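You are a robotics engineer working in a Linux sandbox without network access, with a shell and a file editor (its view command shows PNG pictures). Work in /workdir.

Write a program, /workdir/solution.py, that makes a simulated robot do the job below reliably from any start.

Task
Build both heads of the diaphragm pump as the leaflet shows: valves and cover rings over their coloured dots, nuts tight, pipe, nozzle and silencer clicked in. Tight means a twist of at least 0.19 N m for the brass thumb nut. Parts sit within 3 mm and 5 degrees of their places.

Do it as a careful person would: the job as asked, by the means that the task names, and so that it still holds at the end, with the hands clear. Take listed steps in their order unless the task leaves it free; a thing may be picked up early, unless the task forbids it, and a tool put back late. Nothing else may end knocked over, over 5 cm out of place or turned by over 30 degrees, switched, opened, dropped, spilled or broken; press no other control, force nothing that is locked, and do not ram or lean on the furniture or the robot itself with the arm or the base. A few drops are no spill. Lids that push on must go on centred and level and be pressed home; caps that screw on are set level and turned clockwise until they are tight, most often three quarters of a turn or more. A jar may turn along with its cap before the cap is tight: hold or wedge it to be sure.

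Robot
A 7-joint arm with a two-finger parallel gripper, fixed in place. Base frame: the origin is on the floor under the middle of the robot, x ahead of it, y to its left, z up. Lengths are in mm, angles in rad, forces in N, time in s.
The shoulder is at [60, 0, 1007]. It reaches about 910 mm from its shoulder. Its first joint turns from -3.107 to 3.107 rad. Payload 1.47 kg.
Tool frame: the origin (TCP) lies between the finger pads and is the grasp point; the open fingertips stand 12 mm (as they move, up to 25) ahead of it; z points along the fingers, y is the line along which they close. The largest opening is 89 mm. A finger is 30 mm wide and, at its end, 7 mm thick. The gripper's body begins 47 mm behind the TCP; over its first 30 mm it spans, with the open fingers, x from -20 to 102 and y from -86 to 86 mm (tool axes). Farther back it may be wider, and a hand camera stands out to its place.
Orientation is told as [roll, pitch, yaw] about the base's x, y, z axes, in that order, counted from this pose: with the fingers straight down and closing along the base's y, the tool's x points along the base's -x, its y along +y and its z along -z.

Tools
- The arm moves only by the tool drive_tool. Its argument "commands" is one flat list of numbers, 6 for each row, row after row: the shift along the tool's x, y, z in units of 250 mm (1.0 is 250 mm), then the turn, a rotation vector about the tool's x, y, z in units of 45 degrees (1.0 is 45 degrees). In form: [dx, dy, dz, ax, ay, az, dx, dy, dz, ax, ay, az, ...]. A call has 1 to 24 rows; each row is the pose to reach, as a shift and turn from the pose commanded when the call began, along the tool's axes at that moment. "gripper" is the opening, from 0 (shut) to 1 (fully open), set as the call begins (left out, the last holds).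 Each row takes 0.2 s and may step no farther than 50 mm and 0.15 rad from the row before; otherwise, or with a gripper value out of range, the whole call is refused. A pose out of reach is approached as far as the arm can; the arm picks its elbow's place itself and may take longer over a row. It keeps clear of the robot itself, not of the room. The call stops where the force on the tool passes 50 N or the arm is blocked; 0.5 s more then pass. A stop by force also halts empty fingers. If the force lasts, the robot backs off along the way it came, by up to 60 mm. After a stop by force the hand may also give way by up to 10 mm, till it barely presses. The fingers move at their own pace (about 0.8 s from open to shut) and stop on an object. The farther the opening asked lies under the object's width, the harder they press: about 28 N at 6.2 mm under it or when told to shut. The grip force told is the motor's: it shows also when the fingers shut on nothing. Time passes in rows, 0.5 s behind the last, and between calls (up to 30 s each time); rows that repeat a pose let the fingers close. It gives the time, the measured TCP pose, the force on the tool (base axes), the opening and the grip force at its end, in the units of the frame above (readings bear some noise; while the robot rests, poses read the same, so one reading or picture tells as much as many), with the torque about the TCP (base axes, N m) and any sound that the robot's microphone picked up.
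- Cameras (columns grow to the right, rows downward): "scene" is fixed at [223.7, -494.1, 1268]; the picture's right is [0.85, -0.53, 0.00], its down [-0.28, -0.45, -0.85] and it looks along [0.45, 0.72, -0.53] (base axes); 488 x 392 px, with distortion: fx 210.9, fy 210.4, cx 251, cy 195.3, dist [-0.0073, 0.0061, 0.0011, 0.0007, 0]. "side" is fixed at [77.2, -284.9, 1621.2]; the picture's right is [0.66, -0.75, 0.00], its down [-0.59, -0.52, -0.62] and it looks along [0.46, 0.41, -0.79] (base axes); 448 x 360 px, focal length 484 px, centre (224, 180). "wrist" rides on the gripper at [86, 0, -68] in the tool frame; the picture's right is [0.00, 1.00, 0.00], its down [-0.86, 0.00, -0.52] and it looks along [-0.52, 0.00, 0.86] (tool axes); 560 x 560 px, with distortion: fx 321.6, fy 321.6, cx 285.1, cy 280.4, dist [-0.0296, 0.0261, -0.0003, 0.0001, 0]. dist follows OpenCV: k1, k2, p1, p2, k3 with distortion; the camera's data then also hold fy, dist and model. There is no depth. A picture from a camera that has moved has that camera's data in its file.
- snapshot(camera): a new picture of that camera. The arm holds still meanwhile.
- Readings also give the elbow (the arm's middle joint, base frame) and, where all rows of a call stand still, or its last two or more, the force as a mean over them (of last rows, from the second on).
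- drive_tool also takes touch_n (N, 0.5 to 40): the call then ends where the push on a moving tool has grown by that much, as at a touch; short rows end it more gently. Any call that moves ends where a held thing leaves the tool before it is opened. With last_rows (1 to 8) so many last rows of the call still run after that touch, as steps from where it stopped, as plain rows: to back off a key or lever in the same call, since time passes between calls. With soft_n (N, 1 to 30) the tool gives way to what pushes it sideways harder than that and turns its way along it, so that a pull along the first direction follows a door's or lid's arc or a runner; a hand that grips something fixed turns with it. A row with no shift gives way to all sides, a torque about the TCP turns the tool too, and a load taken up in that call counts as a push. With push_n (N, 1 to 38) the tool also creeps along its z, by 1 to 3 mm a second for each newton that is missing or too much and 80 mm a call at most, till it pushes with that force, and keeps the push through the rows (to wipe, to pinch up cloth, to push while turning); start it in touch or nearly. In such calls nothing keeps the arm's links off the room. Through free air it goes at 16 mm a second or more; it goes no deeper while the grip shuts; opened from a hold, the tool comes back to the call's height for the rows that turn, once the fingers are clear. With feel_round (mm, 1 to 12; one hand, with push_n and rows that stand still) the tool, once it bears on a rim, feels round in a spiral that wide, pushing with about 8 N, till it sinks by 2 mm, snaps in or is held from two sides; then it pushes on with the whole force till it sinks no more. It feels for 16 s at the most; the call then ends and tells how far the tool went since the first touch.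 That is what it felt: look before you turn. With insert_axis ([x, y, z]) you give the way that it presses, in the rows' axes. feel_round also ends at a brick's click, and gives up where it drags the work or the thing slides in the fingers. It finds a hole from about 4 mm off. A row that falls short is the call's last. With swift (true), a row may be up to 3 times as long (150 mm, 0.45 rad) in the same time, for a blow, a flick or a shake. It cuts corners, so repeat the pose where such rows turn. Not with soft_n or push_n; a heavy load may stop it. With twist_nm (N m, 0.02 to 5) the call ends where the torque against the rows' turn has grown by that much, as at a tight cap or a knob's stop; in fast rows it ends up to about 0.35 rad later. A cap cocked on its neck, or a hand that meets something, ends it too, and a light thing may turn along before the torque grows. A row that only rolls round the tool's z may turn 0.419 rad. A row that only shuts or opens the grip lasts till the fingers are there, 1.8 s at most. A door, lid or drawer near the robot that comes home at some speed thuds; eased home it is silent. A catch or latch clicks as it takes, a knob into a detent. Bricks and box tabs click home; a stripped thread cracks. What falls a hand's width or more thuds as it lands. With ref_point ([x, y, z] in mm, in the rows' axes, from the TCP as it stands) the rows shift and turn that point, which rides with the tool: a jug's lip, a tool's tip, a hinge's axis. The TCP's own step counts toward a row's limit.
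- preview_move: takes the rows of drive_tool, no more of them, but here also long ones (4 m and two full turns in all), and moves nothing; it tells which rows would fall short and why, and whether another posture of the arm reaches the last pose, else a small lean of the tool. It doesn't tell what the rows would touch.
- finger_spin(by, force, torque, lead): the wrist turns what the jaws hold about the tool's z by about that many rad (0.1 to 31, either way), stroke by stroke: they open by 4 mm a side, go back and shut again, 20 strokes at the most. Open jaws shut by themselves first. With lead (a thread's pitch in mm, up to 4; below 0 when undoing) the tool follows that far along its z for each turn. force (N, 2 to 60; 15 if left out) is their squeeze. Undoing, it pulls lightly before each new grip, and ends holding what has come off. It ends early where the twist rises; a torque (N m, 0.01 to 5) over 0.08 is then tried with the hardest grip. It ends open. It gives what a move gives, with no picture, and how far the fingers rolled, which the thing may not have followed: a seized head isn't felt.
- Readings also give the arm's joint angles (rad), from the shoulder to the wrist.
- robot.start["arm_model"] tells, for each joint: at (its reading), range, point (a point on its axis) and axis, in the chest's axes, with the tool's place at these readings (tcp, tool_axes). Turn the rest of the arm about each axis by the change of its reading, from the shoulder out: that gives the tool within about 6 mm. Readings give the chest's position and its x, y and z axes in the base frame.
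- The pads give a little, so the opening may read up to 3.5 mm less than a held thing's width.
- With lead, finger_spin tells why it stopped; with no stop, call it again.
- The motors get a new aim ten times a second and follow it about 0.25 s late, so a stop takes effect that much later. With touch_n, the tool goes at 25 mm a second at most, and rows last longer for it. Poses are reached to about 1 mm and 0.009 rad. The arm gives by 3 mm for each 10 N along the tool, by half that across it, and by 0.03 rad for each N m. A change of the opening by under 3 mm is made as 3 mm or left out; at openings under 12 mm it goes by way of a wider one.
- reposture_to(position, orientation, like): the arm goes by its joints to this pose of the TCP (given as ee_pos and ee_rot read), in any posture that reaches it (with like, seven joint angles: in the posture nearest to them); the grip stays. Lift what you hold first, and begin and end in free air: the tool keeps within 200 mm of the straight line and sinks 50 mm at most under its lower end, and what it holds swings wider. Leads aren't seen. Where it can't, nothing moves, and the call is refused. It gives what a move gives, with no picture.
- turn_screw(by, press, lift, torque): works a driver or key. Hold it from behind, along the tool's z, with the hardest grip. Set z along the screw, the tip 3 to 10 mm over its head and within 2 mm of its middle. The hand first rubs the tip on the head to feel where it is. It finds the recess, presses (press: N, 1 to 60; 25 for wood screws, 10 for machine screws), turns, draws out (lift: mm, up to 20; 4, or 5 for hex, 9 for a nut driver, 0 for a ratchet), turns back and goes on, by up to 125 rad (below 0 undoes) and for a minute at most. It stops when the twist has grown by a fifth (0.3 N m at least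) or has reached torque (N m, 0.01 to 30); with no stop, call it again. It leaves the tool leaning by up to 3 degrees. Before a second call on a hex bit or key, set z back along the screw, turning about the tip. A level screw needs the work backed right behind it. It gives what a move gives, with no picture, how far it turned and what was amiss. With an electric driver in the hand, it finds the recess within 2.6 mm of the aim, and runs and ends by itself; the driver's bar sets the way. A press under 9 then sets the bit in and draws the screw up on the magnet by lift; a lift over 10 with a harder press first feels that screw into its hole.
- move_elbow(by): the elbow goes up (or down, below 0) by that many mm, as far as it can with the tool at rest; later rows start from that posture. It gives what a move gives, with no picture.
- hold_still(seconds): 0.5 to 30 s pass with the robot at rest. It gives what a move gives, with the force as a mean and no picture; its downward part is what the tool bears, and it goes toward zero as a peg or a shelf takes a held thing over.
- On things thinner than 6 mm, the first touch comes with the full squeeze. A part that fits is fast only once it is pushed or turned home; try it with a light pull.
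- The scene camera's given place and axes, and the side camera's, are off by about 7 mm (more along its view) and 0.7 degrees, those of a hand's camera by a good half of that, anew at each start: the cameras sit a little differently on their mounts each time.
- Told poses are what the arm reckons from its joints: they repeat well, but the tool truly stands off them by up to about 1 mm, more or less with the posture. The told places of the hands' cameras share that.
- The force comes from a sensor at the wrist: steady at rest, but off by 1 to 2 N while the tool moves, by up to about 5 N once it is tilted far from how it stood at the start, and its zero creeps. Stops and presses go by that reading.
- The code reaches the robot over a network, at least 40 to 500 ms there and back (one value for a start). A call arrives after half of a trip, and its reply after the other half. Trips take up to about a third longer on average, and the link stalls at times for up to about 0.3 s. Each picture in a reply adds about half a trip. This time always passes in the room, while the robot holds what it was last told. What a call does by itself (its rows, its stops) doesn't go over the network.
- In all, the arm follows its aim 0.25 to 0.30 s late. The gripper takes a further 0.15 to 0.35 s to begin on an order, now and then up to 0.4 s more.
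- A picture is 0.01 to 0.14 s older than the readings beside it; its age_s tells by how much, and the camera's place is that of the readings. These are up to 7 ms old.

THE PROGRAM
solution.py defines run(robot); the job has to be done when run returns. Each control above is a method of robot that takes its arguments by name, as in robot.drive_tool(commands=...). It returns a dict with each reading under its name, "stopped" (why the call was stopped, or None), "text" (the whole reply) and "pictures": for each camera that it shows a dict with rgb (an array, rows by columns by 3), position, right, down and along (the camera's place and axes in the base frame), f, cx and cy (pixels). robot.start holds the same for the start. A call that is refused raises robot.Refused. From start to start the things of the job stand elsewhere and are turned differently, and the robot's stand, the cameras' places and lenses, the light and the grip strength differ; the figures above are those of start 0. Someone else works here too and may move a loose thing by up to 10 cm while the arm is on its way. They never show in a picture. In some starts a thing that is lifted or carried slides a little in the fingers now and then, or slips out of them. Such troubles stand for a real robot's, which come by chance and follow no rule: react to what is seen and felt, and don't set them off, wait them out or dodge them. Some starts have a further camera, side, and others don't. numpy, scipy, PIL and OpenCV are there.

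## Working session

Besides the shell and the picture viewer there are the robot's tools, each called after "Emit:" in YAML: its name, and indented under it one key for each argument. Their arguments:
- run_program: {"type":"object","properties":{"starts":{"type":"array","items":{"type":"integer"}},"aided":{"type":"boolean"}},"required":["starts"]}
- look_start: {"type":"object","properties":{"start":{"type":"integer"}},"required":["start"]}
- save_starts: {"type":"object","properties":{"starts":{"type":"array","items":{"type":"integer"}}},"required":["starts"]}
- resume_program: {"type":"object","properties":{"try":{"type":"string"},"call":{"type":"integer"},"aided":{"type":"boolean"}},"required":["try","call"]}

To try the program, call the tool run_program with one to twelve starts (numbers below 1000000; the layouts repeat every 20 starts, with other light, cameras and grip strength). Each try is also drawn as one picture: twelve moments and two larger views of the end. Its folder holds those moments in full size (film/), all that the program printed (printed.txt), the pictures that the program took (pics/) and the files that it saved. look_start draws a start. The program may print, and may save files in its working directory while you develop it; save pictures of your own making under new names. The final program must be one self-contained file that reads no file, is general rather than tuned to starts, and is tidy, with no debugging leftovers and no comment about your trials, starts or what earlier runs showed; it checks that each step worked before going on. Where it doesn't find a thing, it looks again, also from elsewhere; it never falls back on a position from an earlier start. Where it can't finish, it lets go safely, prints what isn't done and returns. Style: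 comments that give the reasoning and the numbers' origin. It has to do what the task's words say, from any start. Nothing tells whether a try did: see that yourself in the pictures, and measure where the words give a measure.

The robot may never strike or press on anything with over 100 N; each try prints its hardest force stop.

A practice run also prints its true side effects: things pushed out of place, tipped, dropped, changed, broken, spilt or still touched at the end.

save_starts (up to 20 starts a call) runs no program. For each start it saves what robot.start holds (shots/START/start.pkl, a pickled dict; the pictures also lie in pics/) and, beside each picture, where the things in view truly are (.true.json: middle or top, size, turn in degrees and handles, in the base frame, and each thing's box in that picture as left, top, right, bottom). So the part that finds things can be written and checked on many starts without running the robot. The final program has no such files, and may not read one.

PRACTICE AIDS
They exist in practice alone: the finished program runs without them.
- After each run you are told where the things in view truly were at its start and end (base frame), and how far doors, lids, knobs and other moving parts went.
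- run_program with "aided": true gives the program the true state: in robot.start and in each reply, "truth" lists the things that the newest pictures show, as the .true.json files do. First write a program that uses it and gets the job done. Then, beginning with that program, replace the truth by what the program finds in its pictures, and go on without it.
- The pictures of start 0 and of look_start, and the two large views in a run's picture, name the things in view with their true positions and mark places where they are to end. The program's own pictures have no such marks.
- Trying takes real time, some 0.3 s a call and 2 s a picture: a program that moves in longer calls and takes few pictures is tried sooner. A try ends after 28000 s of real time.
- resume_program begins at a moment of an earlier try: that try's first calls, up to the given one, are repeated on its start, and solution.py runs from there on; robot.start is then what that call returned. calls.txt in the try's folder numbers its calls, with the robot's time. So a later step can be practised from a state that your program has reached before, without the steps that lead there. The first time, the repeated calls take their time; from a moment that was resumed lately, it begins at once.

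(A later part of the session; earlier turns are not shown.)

```bash
cd /workdir; ls; wc -l src/*.py dev/*.py dev/*.sh; cat dev/build.sh; cat dev/devhead.py; cat src/0*.py src/10_geometry.py src/20_kit.py
```

```text
dev
pics
runs
shots
solution.py
src
start0
tmp
   203 src/10_geometry.py
   135 src/20_kit.py
   162 src/30_vision.py
   121 src/35_finding.py
   207 src/40_arm.py
    97 src/50_planning.py
   149 src/60_bench.py
   367 src/70_building.py
    42 dev/base.py
    27 dev/col.py
    49 dev/det.py
    25 dev/det2.py
    27 dev/devhead.py
    82 dev/dims.py
    20 dev/map1.py
    12 dev/mos.py
    34 dev/off.py
    10 dev/ov.py
    40 dev/plan1.py
    38 dev/plan2.py
    51 dev/t1.py
    58 dev/t2.py
    14 dev/t3.py
    35 dev/t4.py
    55 dev/t5.py
    48 dev/t6.py
    19 dev/tmp1.py
    16 dev/truth.py
    62 dev/vis.py
     6 dev/build.sh
  2211 total
#!/bin/bash
# usage: build.sh [extra.py]   (dev build)   |  build.sh final
cd /workdir
if [ "$1" = final ]; then cat src/*.py | grep -v '#DEV$' > solution.py
else cat dev/devhead.py src/*.py $1 > solution.py; fi
python3 -c "import ast;ast.parse(open('solution.py').read())"
import pickle as _pk, numpy as _np, cv2 as _cv2, time as _time
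_np.set_printoptions(precision=2,suppress=True,linewidth=250)
_LOG=open('log.txt','w'); _REC=[]; _N=[0]; _PICS=[0]
def log(*a):
    print(f'[{len(_REC)}]',*[round(float(x),3) if isinstance(x,(float,_np.floating)) else x for x in a],file=_LOG,flush=True)
def extra(reply):
    std=('clock','ee_pos','ee_rot','contact_force','ft_torque','finger_gap','grasp_force','joint angles','elbow','chest','joints allow','truth','stops so far','mean force')
    return ' | '.join(l.replace('the force on the tool changed by as much as was asked','TOUCH').split('; the commanded')[0] for l in reply['text'].split('\n') if not l.startswith(std))
class Recorder:
    def __init__(s,robot):
        s._r=robot; s.start=robot.start; s.Refused=robot.Refused; s._f=open('rec.pkl','wb'); s._save('start',{},robot.start)
    def _save(s,n,kw,o):
        q=dict(o); q['pictures']={c:{**p,'rgb':_cv2.imencode('.png',p['rgb'])[1]} for c,p in o['pictures'].items() if c=='wrist'}
        _pk.dump((n,kw,q),s._f); s._f.flush()
    def __getattr__(s,n):
        def f(**kw):
            o=getattr(s._r,n)(**kw); _REC.append(n); s._save(n,kw,o); return o
        return f
def overlay(view,items,name,size=280):
    im=_cv2.resize(view.rgb.astype('uint8')[:,:,::-1],None,fx=2,fy=2,interpolation=_cv2.INTER_CUBIC)
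    for shape,pose,others in items:
        for u in view.edges_of(shape,pose,others)[1]: _cv2.circle(im,tuple(int(a) for a in (u+.5)*2),1,(255,0,255),-1)
    _cv2.imwrite(f'o{len(_REC):04d}_{name}.jpg',im,[_cv2.IMWRITE_JPEG_QUALITY,88])
DEG=_np.array([1,1,1,57.3,57.3,57.3])
import os as _os
SKIP_NUTS=True
def check_map(b): log('map',[(p.kind.name[:6],p.pose[:2,3].round().tolist()) for p in b.bench.loose if p.pocket is None],b.arm.reply['clock'],_time.process_time())
from functools import lru_cache

import cv2
import numpy as np
from scipy.spatial.transform import Rotation

PI = np.pi


# ---------------------------------------------------------------------------
# Poses (4 x 4 matrices; mm and rad)
# ---------------------------------------------------------------------------

def pose_of(position, rotation):
    pose = np.eye(4)
    pose[:3, :3], pose[:3, 3] = rotation, position
    return pose


def frame(x=0.0, y=0.0, z=0.0, yaw=0.0):
    """An upright frame."""
    return pose_of((x, y, z), Rotation.from_euler("z", yaw).as_matrix())


def twist(step):
    """A shift and a rotation vector, six numbers, as a pose."""
    return pose_of(step[:3], Rotation.from_rotvec(step[3:]).as_matrix())


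def inverse(pose):
    return pose_of(-pose[:3, :3].T @ pose[:3, 3], pose[:3, :3].T)


def apply(pose, points):
    return np.asarray(points, float) @ pose[:3, :3].T + pose[:3, 3]


def raised(pose, height):
    return frame(z=height) @ pose


def yaw_of(pose):
    return np.arctan2(pose[1, 0], pose[0, 0])


def lean_of(pose):
    """The angle between a frame's z and the vertical."""
    return np.arccos(np.clip(pose[2, 2], -1, 1))


def apart(a, b):
    """The level distance between two poses."""
    return np.linalg.norm(a[:2, 3] - b[:2, 3])


def wrap(angle):
    return (angle + PI) % (2 * PI) - PI


def unit(vectors):
    return vectors / np.maximum(np.linalg.norm(vectors, axis=-1, keepdims=True), 1e-9)


# ---------------------------------------------------------------------------
# Shapes: edges to match with a picture, and solids that hide or obstruct
# ---------------------------------------------------------------------------
# An edge is (points, tangents, radius). With a radius it is one side of a
# tube's outline, which moves round the tube with the viewpoint.

def ring(x, y, z, radius):
    count = int(16 + 3.2 * radius)
    angle = (np.arange(count) + 0.5) * 2 * PI / count
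    c, s = np.cos(angle), np.sin(angle)
    return [(np.c_[x + radius * c, y + radius * s, np.full(count, z)],
             np.c_[-s, c, 0 * c], np.zeros(count))]


def line(a, b, radius=0.0, spacing=2.5):
    a, b = np.array(a, float), np.array(b, float)
    count = max(3, int(np.linalg.norm(b - a) / spacing))
    share = (np.arange(count)[:, None] + 0.5) / count
    return [(a + (b - a) * share, np.tile(unit(b - a), (count, 1)), np.full(count, radius))]


def tube(a, b, radius, spacing=1.5):
    return line(a, b, radius, spacing) + line(b, a, radius, spacing)


def rectangle(half_x, half_y, z, corner):
    """The four straight sides of a rectangle with rounded corners."""
    x, y = half_x - corner, half_y - corner
    return [edge for s in (-1, 1)
            for edge in line((-x, s * half_y, z), (x, s * half_y, z))
            + line((s * half_x, -y, z), (s * half_x, y, z))]


def box(low, high):
    return [(False, np.array(low, float), np.array(high, float))]


def post(x, y, bottom, top, radius):
    return [(True, np.array([x - radius, y - radius, bottom], float),
             np.array([x + radius, y + radius, top], float))]


class Shape:
    def __init__(self, edges, solids):
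        self.edges = edges
        self.points, self.tangents, self.radii = (
            np.concatenate([edge[i] for edge in edges or ring(0, 0, 0, 0)]) for i in range(3))
        self.solids = solids
        self.top = max(high[2] for _, _, high in solids)

    def joined(self, other, offset):
        """This shape with another one added, shifted by offset."""
        return Shape(self.edges + [(other.points + offset, other.tangents, other.radii)],
                     self.solids + [(is_round, low + offset, high + offset) for is_round, low, high in other.solids])

    def outline(self, eye):
        """The edge points as seen from eye (in the shape's own frame)."""
        toward = eye - self.points
        toward -= self.tangents * np.sum(toward * self.tangents, axis=1, keepdims=True)
        sine = self.radii[:, None] / np.linalg.norm(toward, axis=1, keepdims=True)
        toward = unit(toward)
        across = np.cross(self.tangents, toward) * np.sqrt(np.maximum(1 - sine ** 2, 0))
        return self.points + self.radii[:, None] * (toward * sine + across)

    def hides(self, points, eye, grow):
        """Whether the sight lines from points to eye cross a solid, grown by some mm."""
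        ray = eye - points
        ray = np.where(np.abs(ray) < 1e-9, 1e-9, ray)
        hidden = np.zeros(len(points), bool)
        for is_round, low, high in self.solids:
            first, second = (low - grow - points) / ray, (high + grow - points) / ray
            enter = np.minimum(first, second).max(axis=1)
            leave = np.maximum(first, second).min(axis=1)
            if is_round:
                offset = points[:, :2] - (low + high)[:2] / 2
                radius = (high[0] - low[0]) / 2 + grow
                a, b = np.sum(ray[:, :2] ** 2, axis=1), np.sum(offset * ray[:, :2], axis=1)
                root = np.sqrt(np.maximum(b * b - a * (np.sum(offset ** 2, axis=1) - radius ** 2), 0))
                enter, leave = np.maximum(enter, (-b - root) / a), np.minimum(leave, (root - b) / a)
            hidden |= np.minimum(leave, 1) > np.maximum(enter, 0)
        return hidden

    def distances(self, points, limit):
        """How near the points (in the shape's frame) come to each solid, up to limit; below 0 is inside."""
        least, most = points.min(axis=0) - limit, points.max(axis=0) + limit
        nearest = []
        for is_round, low, high in self.solids:
            if np.all(low < most) and np.all(high > least):
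                offset = np.abs(points[points[:, 2] < high[2] + limit] - (low + high) / 2)
                out = offset - (high - low) / 2
                if is_round:
                    out = np.c_[np.hypot(offset[:, 0], offset[:, 1]) - (high - low)[0] / 2, out[:, 2]]
                nearest.append(np.min(np.linalg.norm(np.maximum(out, 0), axis=1) + np.minimum(out.max(axis=1), 0)))
        return [distance for distance in nearest if distance < limit]


def clearances(points, obstacles, limit):
    """The distances under limit between the points and the solids of the (shape, pose) pairs."""
    return np.array([distance for shape, pose in obstacles
                     for distance in shape.distances(apply(inverse(pose), points), limit)])


def clearance(points, obstacles, limit):
    return clearances(points, obstacles, limit).min(initial=limit)


class Pattern:
    """A thing's colours from above, in percent of the bench's, as measured in survey pictures.

    patches are rounded boxes, painted in order. They are matched at height
    over the bench, on a grid of cell mm, through yaws up to period (0 for a
    round thing). weights are those of brightness, red-green and yellow-blue.
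    """

    def __init__(self, patches, height, cell, period, weights=(1, 1, 1), border=8):
        self.patches, self.height, self.cell, self.period = patches, height, cell, period
        self.weights, self.border = weights, border
        self.radius = max(np.hypot(abs(x) + half_x, abs(y) + half_y) + radius
                          for x, y, half_x, half_y, radius, _ in patches)

    def paint(self, x, y):
        """The colours at these places, and which of them lie within the border."""
        colours, window = np.full(x.shape + (3,), 100.0), np.zeros(x.shape, bool)
        for middle_x, middle_y, half_x, half_y, radius, colour in self.patches:
            distance = np.hypot(np.maximum(abs(x - middle_x) - half_x, 0), np.maximum(abs(y - middle_y) - half_y, 0))
            colours[distance <= radius] = colour
            window |= distance <= radius + self.border
        return colours, window


def patch(x, y, half_x, half_y, colour):
    return [(x, y, half_x, half_y, 0, colour)]


def spot(x, y, radius, colour):
    return [(x, y, 0, 0, radius, colour)]


def shifted(patches, offset):
    return [(x + offset[0], y + offset[1], *rest) for x, y, *rest in patches]


# ---------------------------------------------------------------------------
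# The kit. Sizes were measured by fitting these shapes to close pictures.
# ---------------------------------------------------------------------------

BENCH_Z = 720.0                 # first guess; the calibration measures it
DECK = 66.2                     # the crankcase's top face over the bench
STUD_TOP = 128.0
HEAD_X, STUD_Y, PORT_X = 55.0, 35.5, 14.0
BLOCK_H, COVER_H, TRAY_H = 24.0, 28.0, 17.0
SIDES = (-1, 1)

# The crankcase's frame: origin on the bench under the middle of the deck,
# x to the right as one faces the name plate, y toward the motor.
CASE = Shape(
    rectangle(88, 46, DECK, 9)
    + [edge for s in SIDES for radius in (5, 11) for edge in ring(s * HEAD_X, 0, DECK, radius)]
    + [edge for s in SIDES for t in SIDES
       for edge in tube((s * HEAD_X, t * STUD_Y, DECK + 4), (s * HEAD_X, t * STUD_Y, STUD_TOP - 2), 2.8, 3)],
    box((-88, -46, 0), (88, 46, DECK)) + box((-37, 46, 0), (37, 146, 78)) + box((-22, 66, 70), (22, 116, 97))
    + [solid for s in SIDES for t in SIDES for solid in post(s * HEAD_X, t * STUD_Y, DECK, STUD_TOP, 2.8)])
CASE_PATCHES = (patch(0, 0, 88, 46, (90, 90, 93)) + patch(0, 84, 34, 38, (52, 68, 90))
                + patch(0, 133, 30, 11, (55, 55, 57)) + patch(0, 90, 18, 18, (68, 72, 78))
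                + spot(-HEAD_X, 0, 11, (120, 120, 120)) + spot(HEAD_X, 0, 11, (120, 120, 120)))

TRAY = Shape(rectangle(90, 56, TRAY_H, 6), box((-90, -56, 0), (90, 56, TRAY_H)))
TRAY_PATCHES = patch(0, 0, 90, 56, (122, 123, 123))

# The leaflet is only an obstacle: an A3 sheet that leans back at 61 degrees.
# Its pattern is its pale lower margin, with bare bench in front and at both ends.
LEAFLET = Shape([edge for a, b in (((-210, 0), (210, 0)), ((-210, 0), (-210, 297)), ((210, 0), (210, 297)))
                 for edge in line((*a, 0), (*b, 0), spacing=8)], box((-210, 0, -150), (210, 297, 0)))
LEAFLET_LEAN = twist([0, 0, 0, np.radians(61), 0, 0])
LEAFLET_PATTERN = Pattern(patch(0, 0, 290, 16, (100, 100, 100)) + patch(0, 8, 210, 8, (150, 147, 138)),
                          height=5, cell=5, period=2 * PI, border=0)


class Kind:
    """A sort of part. Its origin is the middle of the face that it rests on when fitted.

    period is the turn after which it looks the same (0 if it is round), width
    what the fingers close on, grips the heights to try for the fingertips,
    below how far a stem reaches under the origin. A part that lies on the
    bench has a pattern to find it by.
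    """

    def __init__(self, name, shape, patches, period, width, grips, below=0.0, **pattern):
        self.name, self.shape, self.patches, self.period = name, shape, patches, period
        self.width, self.grips, self.below = width, grips, below
        self.release = round(width + 6)
        self.pattern = Pattern(patches, period=period, **pattern) if pattern else None


def plate(height, port_radii):
    return Shape(rectangle(28, 44, height, 4)
                 + [edge for s in SIDES for edge in ring(0, s * STUD_Y, height, 3.5)]
                 + [edge for s in SIDES for radius in port_radii for edge in ring(s * PORT_X, 0, height, radius)],
                 box((-28, -44, 0), (28, 44, height)))


def ports(colour):
    return spot(-PORT_X, 0, 7.5, colour) + spot(PORT_X, 0, 7.5, colour)


def cover(name, colour):
    """Its green ring is on -x, its red ring on +x."""
    patches = (patch(0, 0, 28, 44, colour) + spot(-PORT_X, 0, 12, (80, 135, 100))
               + spot(PORT_X, 0, 12, (165, 90, 95)) + ports(0.7 * np.array(colour)))
    return Kind(name, plate(COVER_H, [8, 12]), patches, 2 * PI, 56, (5, 13, 21), height=COVER_H, cell=3)


def valve(name, colour):
    """Its shiny top may look white, and the yellow tape may lie under it: only red and green count."""
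    shape = Shape(ring(0, 0, 20, 6.9) + ring(0, 0, 1, 7) + tube((0, 0, 2), (0, 0, 18), 7), post(0, 0, 1, 20, 7))
    return Kind(name, shape, spot(0, 0, 7.5, colour), 0, 14, (12, 14), height=15, cell=2, weights=(0.15, 1.3, 0.2))


DIAPHRAGM = Kind("diaphragm", Shape(ring(0, 0, 2, 23.1) + ring(0, 0, 10.5, 13.1),
                                    post(0, 0, 0, 2, 23) + post(0, 0, 2, 10.5, 13)),
                 spot(0, 0, 23, (55, 54, 54)) + spot(0, 0, 13, (134, 131, 126)), 0, 26, (4, 6), below=12)
BLOCK = Kind("valve block", plate(BLOCK_H, [7.3]), patch(0, 0, 28, 44, (180, 169, 144)) + ports((113, 105, 88)),
             PI, 56, (6, 12, 17), height=BLOCK_H, cell=3)
GREEN_VALVE, RED_VALVE = valve("green valve", (70, 118, 80)), valve("red valve", (140, 75, 72))
BLUE_COVER, SILVER_COVER = cover("blue cover", (46, 78, 129)), cover("silver cover", (148, 147, 146))
NUT = Kind("thumb nut", Shape(ring(0, 0, 14.9, 12) + ring(0, 0, 14.9, 3.3), post(0, 0, 0, 14.9, 12.4)),
           spot(0, 0, 12.5, (152, 125, 67)) + spot(0, 0, 3.5, (90, 75, 45)), 0, 24.6, (4, 7),
           height=13, cell=2, weights=(0.5, 1, 1))
PIPE = Kind("pipe", Shape(
    tube((-26, 0, 33), (26, 0, 33), 5.9)
    + [edge for s in SIDES for edge in ring(s * 41, 0, 5, 10) + tube((s * 41, 0, 8), (s * 41, 0, 19), 5.9)],
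    box((-44, -4.2, 28.8), (44, 4.2, 37.2))
    + [solid for s in SIDES for solid in post(s * 41, 0, 0, 5, 10) + post(s * 41, 0, 5, 33, 5.9)]),
    patch(0, 0, 47, 7, (125, 85, 55)), PI, 11.8, (22,), below=13)
NOZZLE = Kind("nozzle", Shape(ring(0, 0, 8.3, 10) + ring(0, 0, 33.5, 3.1),
                              post(0, 0, 0, 8.3, 10) + post(0, 0, 8, 33.5, 5.5)),
              spot(0, 0, 10, (44, 77, 49)), 0, 12, (10.5,), below=13)
SILENCER = Kind("silencer", Shape(ring(0, 0, 42.5, 10.6) + tube((0, 0, 12), (0, 0, 39), 10.8),
                                  post(0, 0, 0, 42.5, 10.8)),
                spot(0, 0, 11, (66, 36, 36)), 0, 22, (20,), below=13)

# The tray's pockets hold these parts upright by their stems.
POCKETS = [(DIAPHRAGM, -62, 28), (DIAPHRAGM, 2, 28), (NOZZLE, 62, 28), (SILENCER, -62, -27), (PIPE, 21, -27)]


class Seat:
    """Where a part belongs, in the crankcase's frame.

    entry is how far over its seat the part first meets its stud or hole, and
    guides the fitted parts that have that hole (none: the crankcase has it).
    """

    def __init__(self, kind, x, y, z, entry, guides=()):
        self.kind, self.offset, self.entry, self.guides = kind, np.array([x, y, z], float), entry, guides
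        self.pose = frame(x, y, z)


def leaflet_steps():
    """The leaflet's steps in order; the seats within a step may be filled in any order.

    The dots on the crankcase read green, red, green, red from the left.
    """
    block_top = DECK + BLOCK_H
    cover_top = block_top + COVER_H
    diaphragms = [Seat(DIAPHRAGM, s * HEAD_X, 0, DECK, DIAPHRAGM.below) for s in SIDES]
    blocks = [Seat(BLOCK, s * HEAD_X, 0, DECK, STUD_TOP - DECK) for s in SIDES]
    valves = [Seat(kind, block.offset[0] + x, 0, block_top - 9.5, 9.5, [block])
              for block in blocks for kind, x in ((GREEN_VALVE, -PORT_X), (RED_VALVE, PORT_X))]
    covers = [Seat(kind, s * HEAD_X, 0, block_top, STUD_TOP - block_top)
              for s, kind in zip(SIDES, (BLUE_COVER, SILVER_COVER))]
    nuts = [Seat(NUT, s * HEAD_X, t * STUD_Y, cover_top, STUD_TOP - cover_top) for s in SIDES for t in SIDES]
    pipe = [Seat(PIPE, 0, 0, cover_top, PIPE.below, covers)]
    ends = [Seat(kind, s * (HEAD_X + PORT_X), 0, cover_top, kind.below, [under])
            for s, kind, under in zip(SIDES, (NOZZLE, SILENCER), covers)]
    return [diaphragms, blocks, valves, covers, nuts, pipe, ends]cat: 'src/0*.py': No such file or directory
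```

```bash
cd /workdir; cat src/30_vision.py src/35_finding.py
```

```text
# ---------------------------------------------------------------------------
# Fitting shapes to pictures
# ---------------------------------------------------------------------------

# The wrist camera's told place and axes in the tool frame, from comparing
# told camera poses with told tool poses.
MOUNT = pose_of((86.55, 0.0, -67.5), np.array(
    [[0, 1, 0], [-0.85568, 0, -0.5175], [-0.5175, 0, 0.85568]]).T)


class View:
    """A wrist picture, with the tool's pose and the hand's opening at that moment."""

    def __init__(self, picture, gap, correction):
        self.rgb = picture["rgb"].astype(np.float32)
        # The square root evens out edges in shadow and edges in light.
        self.tones = 20 * np.sqrt(self.rgb + 8)
        axes = np.column_stack([picture["right"], picture["down"], picture["along"]])
        self.told = pose_of(picture["position"], Rotation.from_matrix(axes).as_matrix())
        self.tool = self.told @ inverse(MOUNT)
        self.camera = self.told @ correction
        self.gap = gap
        self.focal = np.array([picture["f"], picture.get("fy", picture["f"])])
        self.centre = np.array([picture["cx"], picture["cy"]]) - 0.5
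        self.lens = np.array(picture.get("dist", np.zeros(5)), float)

    @property
    def eye(self):
        return self.camera[:3, 3]

    def project(self, points):
        local = (points - self.eye) @ self.camera[:3, :3]
        depth = np.maximum(local[..., 2], 1e-3)
        x, y = np.clip(local[..., 0] / depth, -2, 2), np.clip(local[..., 1] / depth, -2, 2)
        k1, k2, p1, p2, k3 = self.lens
        r2 = x * x + y * y
        radial = 1 + r2 * (k1 + r2 * (k2 + r2 * k3))
        return self.centre + self.focal * np.stack(
            [x * radial + 2 * p1 * x * y + p2 * (r2 + 2 * x * x),
             y * radial + 2 * p2 * x * y + p1 * (r2 + 2 * y * y)], axis=-1)

    def on_plane(self, pixels, z):
        """Where the rays through these pixels meet the level plane at z."""
        normal = (np.array(pixels, float).reshape(-1, 1, 2) - self.centre) / self.focal
        flat = cv2.undistortPoints(normal, np.eye(3), self.lens).reshape(-1, 2)
        rays = np.c_[flat, np.ones(len(flat))] @ self.camera[:3, :3].T
        return self.eye + rays * ((z - self.eye[2]) / np.minimum(rays[:, 2], -1e-3))[:, None]

    def shows(self, points, others=()):
        """Whether points are in the frame and hidden neither by the hand nor by others."""
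        pixels = self.project(points)
        seen = np.all((pixels > 5) & (pixels < np.array(self.rgb.shape[1::-1]) - 6), axis=1)
        for shape, pose in [(hand_shape(round(self.gap)), self.tool), *others]:
            back = inverse(pose)
            seen &= ~shape.hides(apply(back, points), apply(back, self.eye), 0.8)
        return seen

    def edges_of(self, shape, pose, others=()):
        """The shape's visible edge points, their pixels and the edges' normals in the picture."""
        eye = apply(inverse(pose), self.eye)
        local = shape.outline(eye)
        points = apply(pose, local)
        seen = ~shape.hides(local, eye, -0.4) & self.shows(points, others)
        points, tangents = points[seen], shape.tangents[seen] @ pose[:3, :3].T
        pixels = self.project(points)
        along = unit(self.project(points + 0.2 * tangents) - pixels)
        return points, pixels, along[:, ::-1] * [1, -1]

    def find_edges(self, pixels, normals, reach):
        """Along each normal: the offset (px) and the strength of the likeliest edge."""
        steps = np.arange(-reach - 1.5, reach + 1.51, 0.5)
        spots = pixels[:, None] + steps[:, None] * normals[:, None]
        along = (normals[:, ::-1] * [1, -1])[:, None]
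        profile = sum(sample(self.tones, spots + side * along) for side in (-1, 0, 1)) / 3
        slope = np.sqrt(np.mean((profile[:, 2:] - profile[:, :-2]) ** 2, axis=2))
        middle, steps = slope[:, 1:-1], steps[2:-2]
        is_peak = (middle >= slope[:, :-2]) & (middle > slope[:, 2:])
        merit = is_peak * np.sqrt(middle) * np.exp(-0.5 * (steps / (0.8 * reach)) ** 2)
        rows, best = np.arange(len(pixels)), merit.argmax(axis=1)
        before, peak, after = (slope[rows, best + i] for i in range(3))
        fine = 0.25 * (before - after) / np.minimum(before - 2 * peak + after, -1e-6)
        return steps[best] + np.clip(fine, -0.5, 0.5), np.where(merit[rows, best] > 0, peak, 0)

    def matches(self, shape, pose, others, reach):
        """Points, their misses (px), their weights and the misses' slope by position."""
        points, pixels, normals = self.edges_of(shape, pose, others)
        if len(points) == 0:
            return points, np.zeros(0), np.zeros(0), points
        miss, strength = self.find_edges(pixels, normals, reach)
        slope = np.column_stack([np.sum((self.project(points + 0.01 * axis) - pixels) * normals, axis=1)
                                 for axis in np.eye(3)]) / 0.01
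        # The cameras' grain makes slopes of up to about 3.
        return points, miss, np.clip((strength - 3) / 5, 0, 1), slope


def sample(image, pixels, method=cv2.INTER_CUBIC):
    pixels = pixels.astype(np.float32)
    return cv2.remap(image, pixels[..., 0], pixels[..., 1], method, borderMode=cv2.BORDER_REPLICATE)


def motion_slope(points, slope, pivot):
    """The misses' slope by a shift and turn along the axes of the frame pivot."""
    axes = pivot[:3, :3]
    return np.c_[slope @ axes, np.cross(points - pivot[:3, 3], slope) @ axes]


def solve_robustly(slopes, misses, weights, scale, stiffness, pull):
    """The step that best explains the misses; those beyond scale (px) fade out (Cauchy)."""
    step = np.zeros(slopes.shape[1])
    for round_ in range(6):
        fade = weights / (1 + ((misses - slopes @ step) / (scale * (3 if round_ == 0 else 1))) ** 2)
        normal = slopes.T @ (slopes * fade[:, None]) + np.diag(stiffness)
        step = np.linalg.solve(normal, slopes.T @ (fade * misses) - stiffness * pull)
    return step


class Fit:
    """A shape's pose, refined from a guess on the edges in some views.

    spread is how far the guess may be off (three shifts, three turns) along
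    the axes of pivot, a frame given in the shape's own. share is the part of
    the visible edge that lies on an edge of the pictures in the end.
    """

    def __init__(self, views, shape, guess, spread, others=(), pivot=np.eye(4), reaches=(5, 3, 2, 1.5)):
        def matches(reach):
            return map(np.concatenate, zip(*(view.matches(shape, self.pose, others, reach) for view in views)))

        stiffness = 1 / np.maximum(spread, 1e-5) ** 2
        self.pose, self.step = guess, np.zeros(6)
        for reach in reaches:
            points, miss, weight, slope = matches(reach)
            self.step += solve_robustly(motion_slope(points, slope, self.pose @ pivot), miss, weight,
                                        max(0.5, reach / 3), stiffness, self.step)
            self.pose = guess @ pivot @ twist(self.step) @ inverse(pivot)
        _, miss, weight, _ = matches(2)
        self.count = len(miss)  #DEV
        self.share = np.sum(weight * (np.abs(miss) < 0.9)) / max(len(miss), 12)


def calibrate(views, pose, correction):
    """The camera's correction and the crankcase's pose that suit all the views at once."""
    # Expected errors: the mount 4 mm and 0.4 degrees; the crankcase stands
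    # level; each told pose is good to 0.15 mm.
    spread = np.r_[4, 4, 4, 0.008, 0.008, 0.008, 20, 20, 20, 0.002, 0.002, 0.2, np.full(3 * len(views), 0.15)]
    total = np.zeros(len(spread))
    for reach in (7, 5, 4, 3, 2, 2, 1.5):
        slopes, misses, weights = [], [], []
        for i, view in enumerate(views):
            view.camera = frame(*total[12 + 3 * i:15 + 3 * i]) @ view.told @ correction @ twist(total[:6])
            points, miss, weight, slope = view.matches(CASE, pose @ twist(total[6:12]), (), reach)
            block = np.zeros((len(miss), len(spread)))
            block[:, :6] = -motion_slope(points, slope, view.camera)
            block[:, 6:12] = motion_slope(points, slope, pose @ twist(total[6:12]))
            block[:, 12 + 3 * i:15 + 3 * i] = -slope
            slopes.append(block), misses.append(miss), weights.append(weight)
        miss, weight = np.concatenate(misses), np.concatenate(weights)
        total += solve_robustly(np.vstack(slopes), miss, weight, max(0.5, reach / 3), spread ** -2, total)
    share = np.mean(weight * (np.abs(miss) < 0.9))
    return correction @ twist(total[:6]), pose @ twist(total[6:12]), share


# ---------------------------------------------------------------------------
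# Finding things: colour patterns matched with a top view made of several pictures
# ---------------------------------------------------------------------------

MAP_LOW, MAP_HIGH = np.array([0.0, -600.0]), np.array([1000.0, 740.0])      # all that the arm can reach


def shade_and_hue(tones, weights):
    """Log colours as brightness, red-green and yellow-blue."""
    mix = np.array([[1 / 3, 1 / 3, 1 / 3], [1, -1, 0], [0.5, 0.5, -1]]) * np.array(weights)[:, None]
    return (tones @ mix.T).astype(np.float32)


def bench_tone(views):
    """The log colour of the bench: the commonest one above the fingers, found by mean shift."""
    tones = np.concatenate([np.log(view.rgb[:400:6, ::6].reshape(-1, 3) + 8) for view in views])
    mode = np.median(tones, axis=0)
    for _ in range(4):
        distance = np.linalg.norm(shade_and_hue(tones - mode, (0.3, 1, 1)), axis=1)
        mode = np.median(tones[distance < np.percentile(distance, 30)], axis=0)
    return mode


def top_view(views, z, cell, others):
    """Log colours over the bench's on a level grid at z.

    Only what lies at that height shows alike in all the pictures, so their
    median keeps it and blurs the rest.
    """
    x, y = np.meshgrid(*(np.arange(low, high, cell) for low, high in zip(MAP_LOW, MAP_HIGH)))
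    grid = np.stack([x, y, np.full_like(x, z)], axis=-1)
    coarse = grid[::int(8 / cell), ::int(8 / cell)]
    layers = []
    for view in views:
        pixels = view.project(grid)
        seen = view.shows(coarse.reshape(-1, 3), others).reshape(coarse.shape[:2]).astype(np.uint8)
        seen = cv2.resize(cv2.erode(seen, np.ones((3, 3))), x.shape[::-1], interpolation=cv2.INTER_NEAREST)
        layer = np.log(sample(cv2.GaussianBlur(view.rgb, (0, 0), cell / 4), pixels, cv2.INTER_LINEAR) + 8)
        layer[(seen == 0) | (pixels[..., 1] > 470)] = np.nan
        layers.append(layer)
    layers = np.sort(layers, axis=0)
    count = np.maximum(np.sum(~np.isnan(layers), axis=0, keepdims=True), 1)
    median = sum(np.take_along_axis(layers, middle, 0)[0] for middle in ((count - 1) // 2, count // 2)) / 2
    return np.nan_to_num(median - bench_tone(views))


def match_pattern(views, pattern, bench, others):
    """For each cell of the top view, the pattern's best score (1 is perfect) and its yaw there.

    The score is Dice's, 2 a.b / (a.a + b.b), over the pattern and a border of
    bench round it; the mean brightness is left out.
    """
    cell = pattern.cell
    seen = shade_and_hue(top_view(views, bench + pattern.height, cell, others), pattern.weights)
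    energy = np.sum(seen ** 2, axis=-1)
    half = int((pattern.radius + pattern.border) / cell) + 1
    fine = np.arange(-3 * half - 1, 3 * half + 2) * cell / 3
    x, y = np.meshgrid(fine, fine)
    best, yaws = np.full(energy.shape, -1, np.float32), np.zeros(energy.shape)

    def shrunk(image):
        return cv2.resize(image.astype(np.float32), (2 * half + 1,) * 2, interpolation=cv2.INTER_AREA)

    def summed(image, kernel):
        return cv2.filter2D(image, -1, kernel, borderType=cv2.BORDER_CONSTANT)

    # One step of yaw moves the pattern's farthest corner by two cells.
    for yaw in np.arange(0, pattern.period or 0.01, 2 / half):
        colours, window = pattern.paint(x * np.cos(yaw) + y * np.sin(yaw), y * np.cos(yaw) - x * np.sin(yaw))
        wanted, window = shade_and_hue(np.log(shrunk(colours) / 100), pattern.weights), shrunk(window)
        wanted[..., 0] -= np.average(wanted[..., 0], weights=window)
        common = sum(summed(seen[..., i], wanted[..., i] * window) for i in range(3))
        score = 2 * common / (summed(energy, window) - summed(seen[..., 0], window) ** 2 / window.sum()
                              + np.sum(wanted ** 2 * window[..., None]))
        yaws[score > best] = yaw
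        best = np.maximum(best, score)
    return best, yaws


def candidates(views, pattern, bench, least, others=()):
    """Scores and poses of the places that look like the pattern, the best first."""
    scores, yaws = match_pattern(views, pattern, bench, others)
    size = 2 * int(min(pattern.radius, 25) / pattern.cell) + 1
    rows, columns = np.nonzero((scores > least) & (scores == cv2.dilate(scores, np.ones((size, size)))))
    found = [(scores[row, column], frame(*MAP_LOW + pattern.cell * np.array([column, row]), bench, yaws[row, column]))
             for row, column in zip(rows, columns)]
    return sorted(found, key=lambda item: -item[0])


def find(views, shape, pattern, bench, others, count, doubtful=()):
    """Up to count poses where both the colours and the edges suit, the likeliest first.

    Places near the doubtful ones, where a close look has found nothing, come last.
    """
    spread = [4, 4, 0, 0, 0, 0.05 if pattern.period else 0]
    free = [(score, pose) for score, pose in candidates(views, pattern, bench, 0.45, others)
            if radius_of(pose) < 900 and clearance(raised(pose, 5)[None, :3, 3], others, 5) == 5]
    rated = []
    for score, pose in free[:16]:
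        fit = Fit(views, shape, pose, spread, others, reaches=(4, 3, 2, 1.5))
        # Real things reach a sum of 1.2 (in blurred pictures) to 1.9; cables and tape up to 1.4.
        if score + fit.share > 1.15:
            rated.append((score + fit.share - 0.3 * sum(apart(pose, other) < 10 for other in doubtful), fit.pose))
    found = []
    for merit, pose in sorted(rated, key=lambda item: -item[0]):
        log("   candidate", pose[:2, 3], np.degrees(wrap(yaw_of(pose))), merit) if len(found) <= count else 0  #DEV
        if all(apart(pose, other) > pattern.radius for other in found):
            found.append(pose)
    return found[:count]


def find_leaflet(views, bench, others):
    """It faces the robot from behind the kit; the foot of a wall, which looks alike, lies farther off."""
    poses = [pose for _, pose in candidates(views, LEAFLET_PATTERN, bench, 0.6, others)
             if np.cos(yaw_of(pose) + PI / 2 - bearing(pose[:3, 3])) > 0.5 and radius_of(pose) > 450]
    fits = [Fit(views, LEAFLET, pose @ LEAFLET_LEAN, [15, 8, 0, 0, 0, 0.05], others, inverse(LEAFLET_LEAN),
                reaches=(12, 8, 5, 3, 2)) for pose in poses[:8]]
    log("   leaflet", [(f.pose[:2, 3].round(), round(float(f.share), 2)) for f in fits])  #DEV
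    return [fit.pose for fit in fits if fit.share > 0.4][:1]
```

```bash
cd /workdir; cat src/40_arm.py src/50_planning.py
```

```text
# ---------------------------------------------------------------------------
# The arm
# ---------------------------------------------------------------------------

FULL_GAP = 89.0
FINGERS_DOWN = np.diag([-1.0, 1.0, -1.0])
SHOULDER = np.array([60.0, 0.0, 1007.0])
SHORTEST, LONGEST = 150.0, 635.0        # the stretch that is used, short of the elbow's stops
LIGHT_TOUCH = 4.5                       # N; the reading is off by up to 2 N while the tool moves
GIVE = np.array([0.15, 0.15, 0.3])      # mm for each N, by the data sheet


class Trouble(Exception):
    """A step did not go as it should."""


def tip_reach(gap):
    """How far the fingertips stand ahead of the TCP.

    The fingers swing on 55 mm links: 12 mm when open, 25 mm at the most.
    """
    return np.sqrt(55 ** 2 - (gap / 2 - 9) ** 2) - 30


@lru_cache(maxsize=None)
def hand_shape(gap):
    """The fingers and the body in the tool frame; the fingers' steps were measured by touch."""
    tip, pad, widest = tip_reach(gap), gap / 2, 66 + 0.23 * gap
    solids = box((-20, -widest, -77), (20, widest, -47))
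    for below, above, thick, wide in ((0, 6, 7, 15), (6, 42, 16, 15), (42, 55, 24, 20),
                                      (55, 59, 32, 20), (59, 63, 40, 20), (63, tip + 47, 48, 20)):
        outer = min(pad + thick, widest)
        if above > below:
            solids += box((-wide, pad, tip - above), (wide, outer, tip - below))
            solids += box((-wide, -outer, tip - above), (wide, -pad, tip - below))
    return Shape([], solids)


@lru_cache(maxsize=None)
def hand_points(gap):
    """Points on the whole hand, with its camera and the wrist; too close together to miss a stud."""
    points = []
    for spacing, solids in ((5, hand_shape(gap).solids + box((20, -20, -77), (110, 20, -62))),
                            (15, box((-45, -60, -200), (45, 60, -77)) + box((45, -20, -122), (110, 20, -77)))):
        for _, low, high in solids:
            axes = [np.linspace(a, b, int(np.ceil((b - a) / spacing)) + 1) for a, b in zip(low, high)]
            grid = np.stack(np.meshgrid(*axes), axis=-1).reshape(-1, 3)
            points.append(grid[np.any((grid == low) | (grid == high), axis=1)])
    return np.concatenate(points)


def tool_pose(position, yaw, pitch=0.0, roll=0.0):
    """The fingers point down; the camera looks toward yaw, and straight down at a pitch of 0.54."""
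    return pose_of(position, Rotation.from_euler("ZYX", [yaw, pitch, roll]).as_matrix() @ FINGERS_DOWN)


def tool_angles(pose):
    """Yaw, pitch and roll."""
    return Rotation.from_matrix(pose[:3, :3] @ FINGERS_DOWN).as_euler("ZYX")


def bearing(position):
    return np.arctan2(position[1] - SHOULDER[1], position[0] - SHOULDER[0])


def radius_of(pose):
    return np.linalg.norm(pose[:2, 3] - SHOULDER[:2])


def wrist_of(pose):
    """Where the tool's axis meets the sixth joint's (lengths from the arm's model)."""
    return apply(pose, (0, 0, -246.7))


def wrist_angle(pose):
    """The last joint's angle for this pose with the elbow up; its stops are at 3.05."""
    return wrap(bearing(wrist_of(pose)) + PI - tool_angles(pose)[0])


def stretch(pose):
    """From the shoulder to the forearm's end, 76 mm off the tool's axis. The links add up to 649 mm."""
    arm = wrist_of(pose) - SHOULDER
    along = arm @ pose[:3, 2]
    return np.hypot(np.sqrt(arm @ arm - along ** 2) - 76, along)


def drawn_in(pose, by):
    """The pose moved toward the robot on the level."""
    angle = bearing(pose[:3, 3])
    return frame(-by * np.cos(angle), -by * np.sin(angle)) @ pose


def within_reach(pose):
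    for _ in range(3):
        pose = drawn_in(pose, max(stretch(pose) - LONGEST, 0))
    return pose


def aimed_at(point, distance, wrist, pitch):
    """The tool pose whose camera looks at point from that distance, with about that angle in the last joint."""
    camera = tool_pose((0, 0, 0), bearing(point) + PI - wrist, pitch) @ MOUNT
    return within_reach(frame(*(point - distance * camera[:3, 2] - camera[:3, 3])) @ camera @ inverse(MOUNT))


class Arm:
    """Moves by absolute poses. Rows count from the measured pose, so errors don't add up."""

    def __init__(self, robot):
        self.robot = robot
        self.correction = np.eye(4)
        # The tool's reading stands a steady millimetre or so off the pose that
        # the pictures tell; every picture adds to the mean of that offset.
        self.offsets = []
        self.note(robot.start)

    def note(self, reply):
        """Takes in a reply's readings. Returns why the call was stopped, or None."""
        self.reply = reply
        self.gap = reply["finger_gap"]
        self.force = np.array(reply["contact_force"], float)
        offset = np.mean(self.offsets[-6:], axis=0) if self.offsets else np.zeros(6)
        turn = Rotation.from_rotvec(offset[3:]) * Rotation.from_euler("xyz", reply["ee_rot"])
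        self.pose = pose_of(np.array(reply["ee_pos"]) + offset[:3], turn.as_matrix() @ FINGERS_DOWN)
        return reply.get("stopped")

    @property
    def position(self):
        return self.pose[:3, 3]

    def look(self):
        """A picture, once the arm has come to rest."""
        self.note(self.robot.hold_still(seconds=0.5))
        view = View(self.robot.snapshot(camera="wrist")["pictures"]["wrist"], self.gap, self.correction)
        read = Rotation.from_euler("xyz", self.reply["ee_rot"]).as_matrix() @ FINGERS_DOWN
        self.offsets.append(np.r_[view.tool[:3, 3] - self.reply["ee_pos"],
                                  Rotation.from_matrix(view.tool[:3, :3] @ read.T).as_rotvec()])
        self.pose = view.tool
        return view

    def drive(self, poses, **options):
        """One call through these poses. Returns why it stopped early, or None."""
        back = inverse(self.pose)
        rows = [np.r_[step[:3, 3] / 250, Rotation.from_matrix(step[:3, :3]).as_rotvec() / (PI / 4)]
                for step in (back @ pose for pose in poses)]
        stopped = self.note(self.robot.drive_tool(commands=np.ravel(rows).tolist(), **options))
        log("   drive", len(rows), options, self.position, self.force, self.gap, np.array(self.reply["joint angles"])[[2, 3, 6]], extra(self.reply))  #DEV
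        if "out of reach" in self.reply["text"]:
            raise Trouble("a pose was out of reach")
        return stopped

    def path_to(self, goal, step):
        """Poses on a straight line to goal; the hand turns the way that the last joint allows."""
        start, end = tool_angles(self.pose), tool_angles(goal)
        turn = wrap(end[0] - start[0])
        wrist = (self.reply["joint angles"][6] - turn
                 + wrap(bearing(wrist_of(goal)) - bearing(wrist_of(self.pose))))
        if abs(wrist) > PI and abs(turn) > 0.2:
            turn += 2 * PI * np.sign(wrist)
        change = np.r_[turn, (end - start)[1:]]
        shift = goal[:3, 3] - self.position
        count = int(np.ceil(max(np.linalg.norm(shift) / step, np.linalg.norm(change) / 0.12, 1)))
        return [tool_pose(self.position + shift * share, *(start + change * share))
                for share in np.arange(1, count + 1) / count]

    def move(self, goal, step=40.0, **options):
        """Goes to goal, step mm a row. Returns why it stopped early, or None."""
        while True:
            path = self.path_to(goal, step)
            # The last pose is repeated, so that the lagging arm has arrived when it is read.
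            stopped = self.drive(path + path[-1:] if len(path) < 24 else path[:22], **options)
            if stopped or len(path) < 24:
                return stopped

    def go(self, goal, step=40.0, **options):
        """A move on which nothing should be met."""
        stopped = self.move(goal, step, **options)
        if stopped:
            raise Trouble(f"a move was stopped: {stopped}")

    def settle(self, goal):
        """A short, careful move. The arm lands up to 1 mm off, which a second try takes out."""
        for _ in range(3):
            self.go(goal, 10, touch_n=LIGHT_TOUCH)
            if apart(self.pose, goal) < 0.3:
                return

    def shift(self, by):
        """Shifts the aim, so that a push which is already there is kept."""
        return self.drive([frame(*by) @ self.pose] * 2)

    def set_gap(self, gap):
        self.drive([self.pose], gripper=float(np.clip(gap / FULL_GAP, 0, 1)))

    def take_posture(self, pose):
        """Goes to pose with the elbow up, where the last joint turns freely either way."""
        like = [bearing(pose[:3, 3]), -0.3, 0.0, 2.1, 0.0, 1.3, wrist_angle(pose)]
        self.note(self.robot.reposture_to(position=pose[:3, 3].tolist(),
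                                          orientation=tool_angles(pose)[::-1].tolist(),
                                          like=[float(angle) for angle in like]))

    def keep_elbow_up(self):
        """The elbow drifts sideways over many moves, which costs the last joint its range."""
        if abs(self.reply["joint angles"][2]) > 0.3:
            self.note(self.robot.move_elbow(by=100))
            log("   elbow", np.array(self.reply["joint angles"]), extra(self.reply))  #DEV


# ---------------------------------------------------------------------------
# Choosing grips
# ---------------------------------------------------------------------------

# The robot's own column, as wide as it looks in the pictures.
COLUMN = (Shape([], post(30, 0, 0, 1100, 110)), np.eye(4))


class Grip:
    """A way to hold a kind of part: tool is the tool's pose in the part's frame.

    The fingers close along the part's x (the pipe's y). cost rises as the
    hold gets shallower, more slanted, more off centre or tighter to get into.
    """

    def __init__(self, kind, tips, margin, pitch, roll, along, half_turn):
        self.opening = round(kind.width + 2 * margin)
        self.is_square = pitch == 0 and roll == 0
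        self.is_true = roll == 0 and along == 0 and abs(pitch) < 0.2
        # A pitched hand moves sideways till the part is near the fingertips' lower corner.
        shift = along + np.clip(27 * pitch, -8, 8)
        lower_finger = abs(np.sin(roll)) * (self.opening / 2 + 7)
        yaw = (0 if kind is PIPE else PI / 2) + PI * half_turn
        self.tool = tool_pose((0, 0, tips + lower_finger), yaw, pitch, roll) @ frame(shift, 0, -tip_reach(kind.width))
        self.cost = (0.15 * (tips + lower_finger - kind.grips[0]) + 0.4 * (6 - margin) + 6 * abs(pitch)
                     + 20 * abs(roll) + 0.06 * abs(along))


@lru_cache(maxsize=None)
def grips_of(kind):
    """All its grips, the best first. Only the plates can be taken off centre or with a roll."""
    is_plate = kind.width > 50
    return sorted((Grip(kind, tips, margin, pitch, roll, along, half_turn)
                   for tips in kind.grips for margin in (6, 3)
                   for pitch in np.arange(-5, 6) * 0.15
                   for roll in ((0, -0.12, 0.12) if is_plate else (0,))
                   for along in ((0, -25, 25) if is_plate else (0,))
                   for half_turn in ((0, 1) if kind.period == 2 * PI else (0,))), key=lambda grip: grip.cost)


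def pose_cost(tool, gap, obstacles, bench, target):
    """How awkward a tool pose is; infinite if it is out of reach or the hand would touch something.

    Everything stands on the bench, so the way straight down to a free pose is free too.
    target is the place that the camera should see from 30 mm higher.
    """
    wrist = abs(wrist_angle(tool))
    if wrist > 2.7 or not SHORTEST <= stretch(tool) <= LONGEST:
        return np.inf
    points = apply(tool, hand_points(gap))
    room = clearances(points, obstacles, 14)
    if np.any(room < 1) or points[:, 2].min() < bench + 2:
        return np.inf
    eye = apply(raised(tool, 30), MOUNT[:3, 3])
    hidden = any(shape.hides(apply(inverse(pose), [target]), apply(inverse(pose), eye), 0)[0]
                 for shape, pose in obstacles)
    return 3 * np.sum(np.exp(-room / 4)) + (wrist / 2.7) ** 4 + 3 * hidden


class Site:
    """A place where the hand takes or leaves a part, with the things round it."""

    def __init__(self, kind, pose, obstacles, bench, seat=None):
        self.kind, self.pose, self.bench, self.seat = kind, pose, bench, seat
        self.obstacles = [item for item in obstacles if clearance(raised(pose, 50)[None, :3, 3], [item], 180) < 180]
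        self.target = apply(pose, (0, 0, seat.entry - kind.below + 1 if seat else kind.shape.top))
        self.rated = {}

    def rate(self, grip):
        """The cost of the grip here, and the part's frame turned the best way that its symmetry allows."""
        if grip not in self.rated:
            gap = self.kind.release if self.seat else grip.opening
            turned = [self.pose @ frame(yaw=yaw) for yaw in np.arange(0, 2 * PI - 0.01, self.kind.period or PI / 12)]
            self.rated[grip] = min(((pose_cost(pose @ grip.tool, gap, self.obstacles, self.bench, self.target), pose)
                                    for pose in turned), key=lambda option: option[0])
        return self.rated[grip]


class Plan:
    """The best grip that suits all the sites; poses are the part's frames there."""

    def __init__(self, sites):
        self.sites, self.cost, self.grip, self.poses = sites, np.inf, None, []
        kind, is_fitting = sites[0].kind, any(site.seat for site in sites)
        for grip in grips_of(kind):
            if grip.cost >= self.cost:
                break
            # A nut is spun about the tool's axis, so it has to be held square.
            if is_fitting and not (grip.is_square if kind is NUT else grip.is_true):
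                continue
            cost = grip.cost
            for site in sites:
                cost += site.rate(grip)[0] if cost < self.cost else 0
            if cost < self.cost:
                self.cost, self.grip, self.poses = cost, grip, [site.rate(grip)[1] for site in sites]
```

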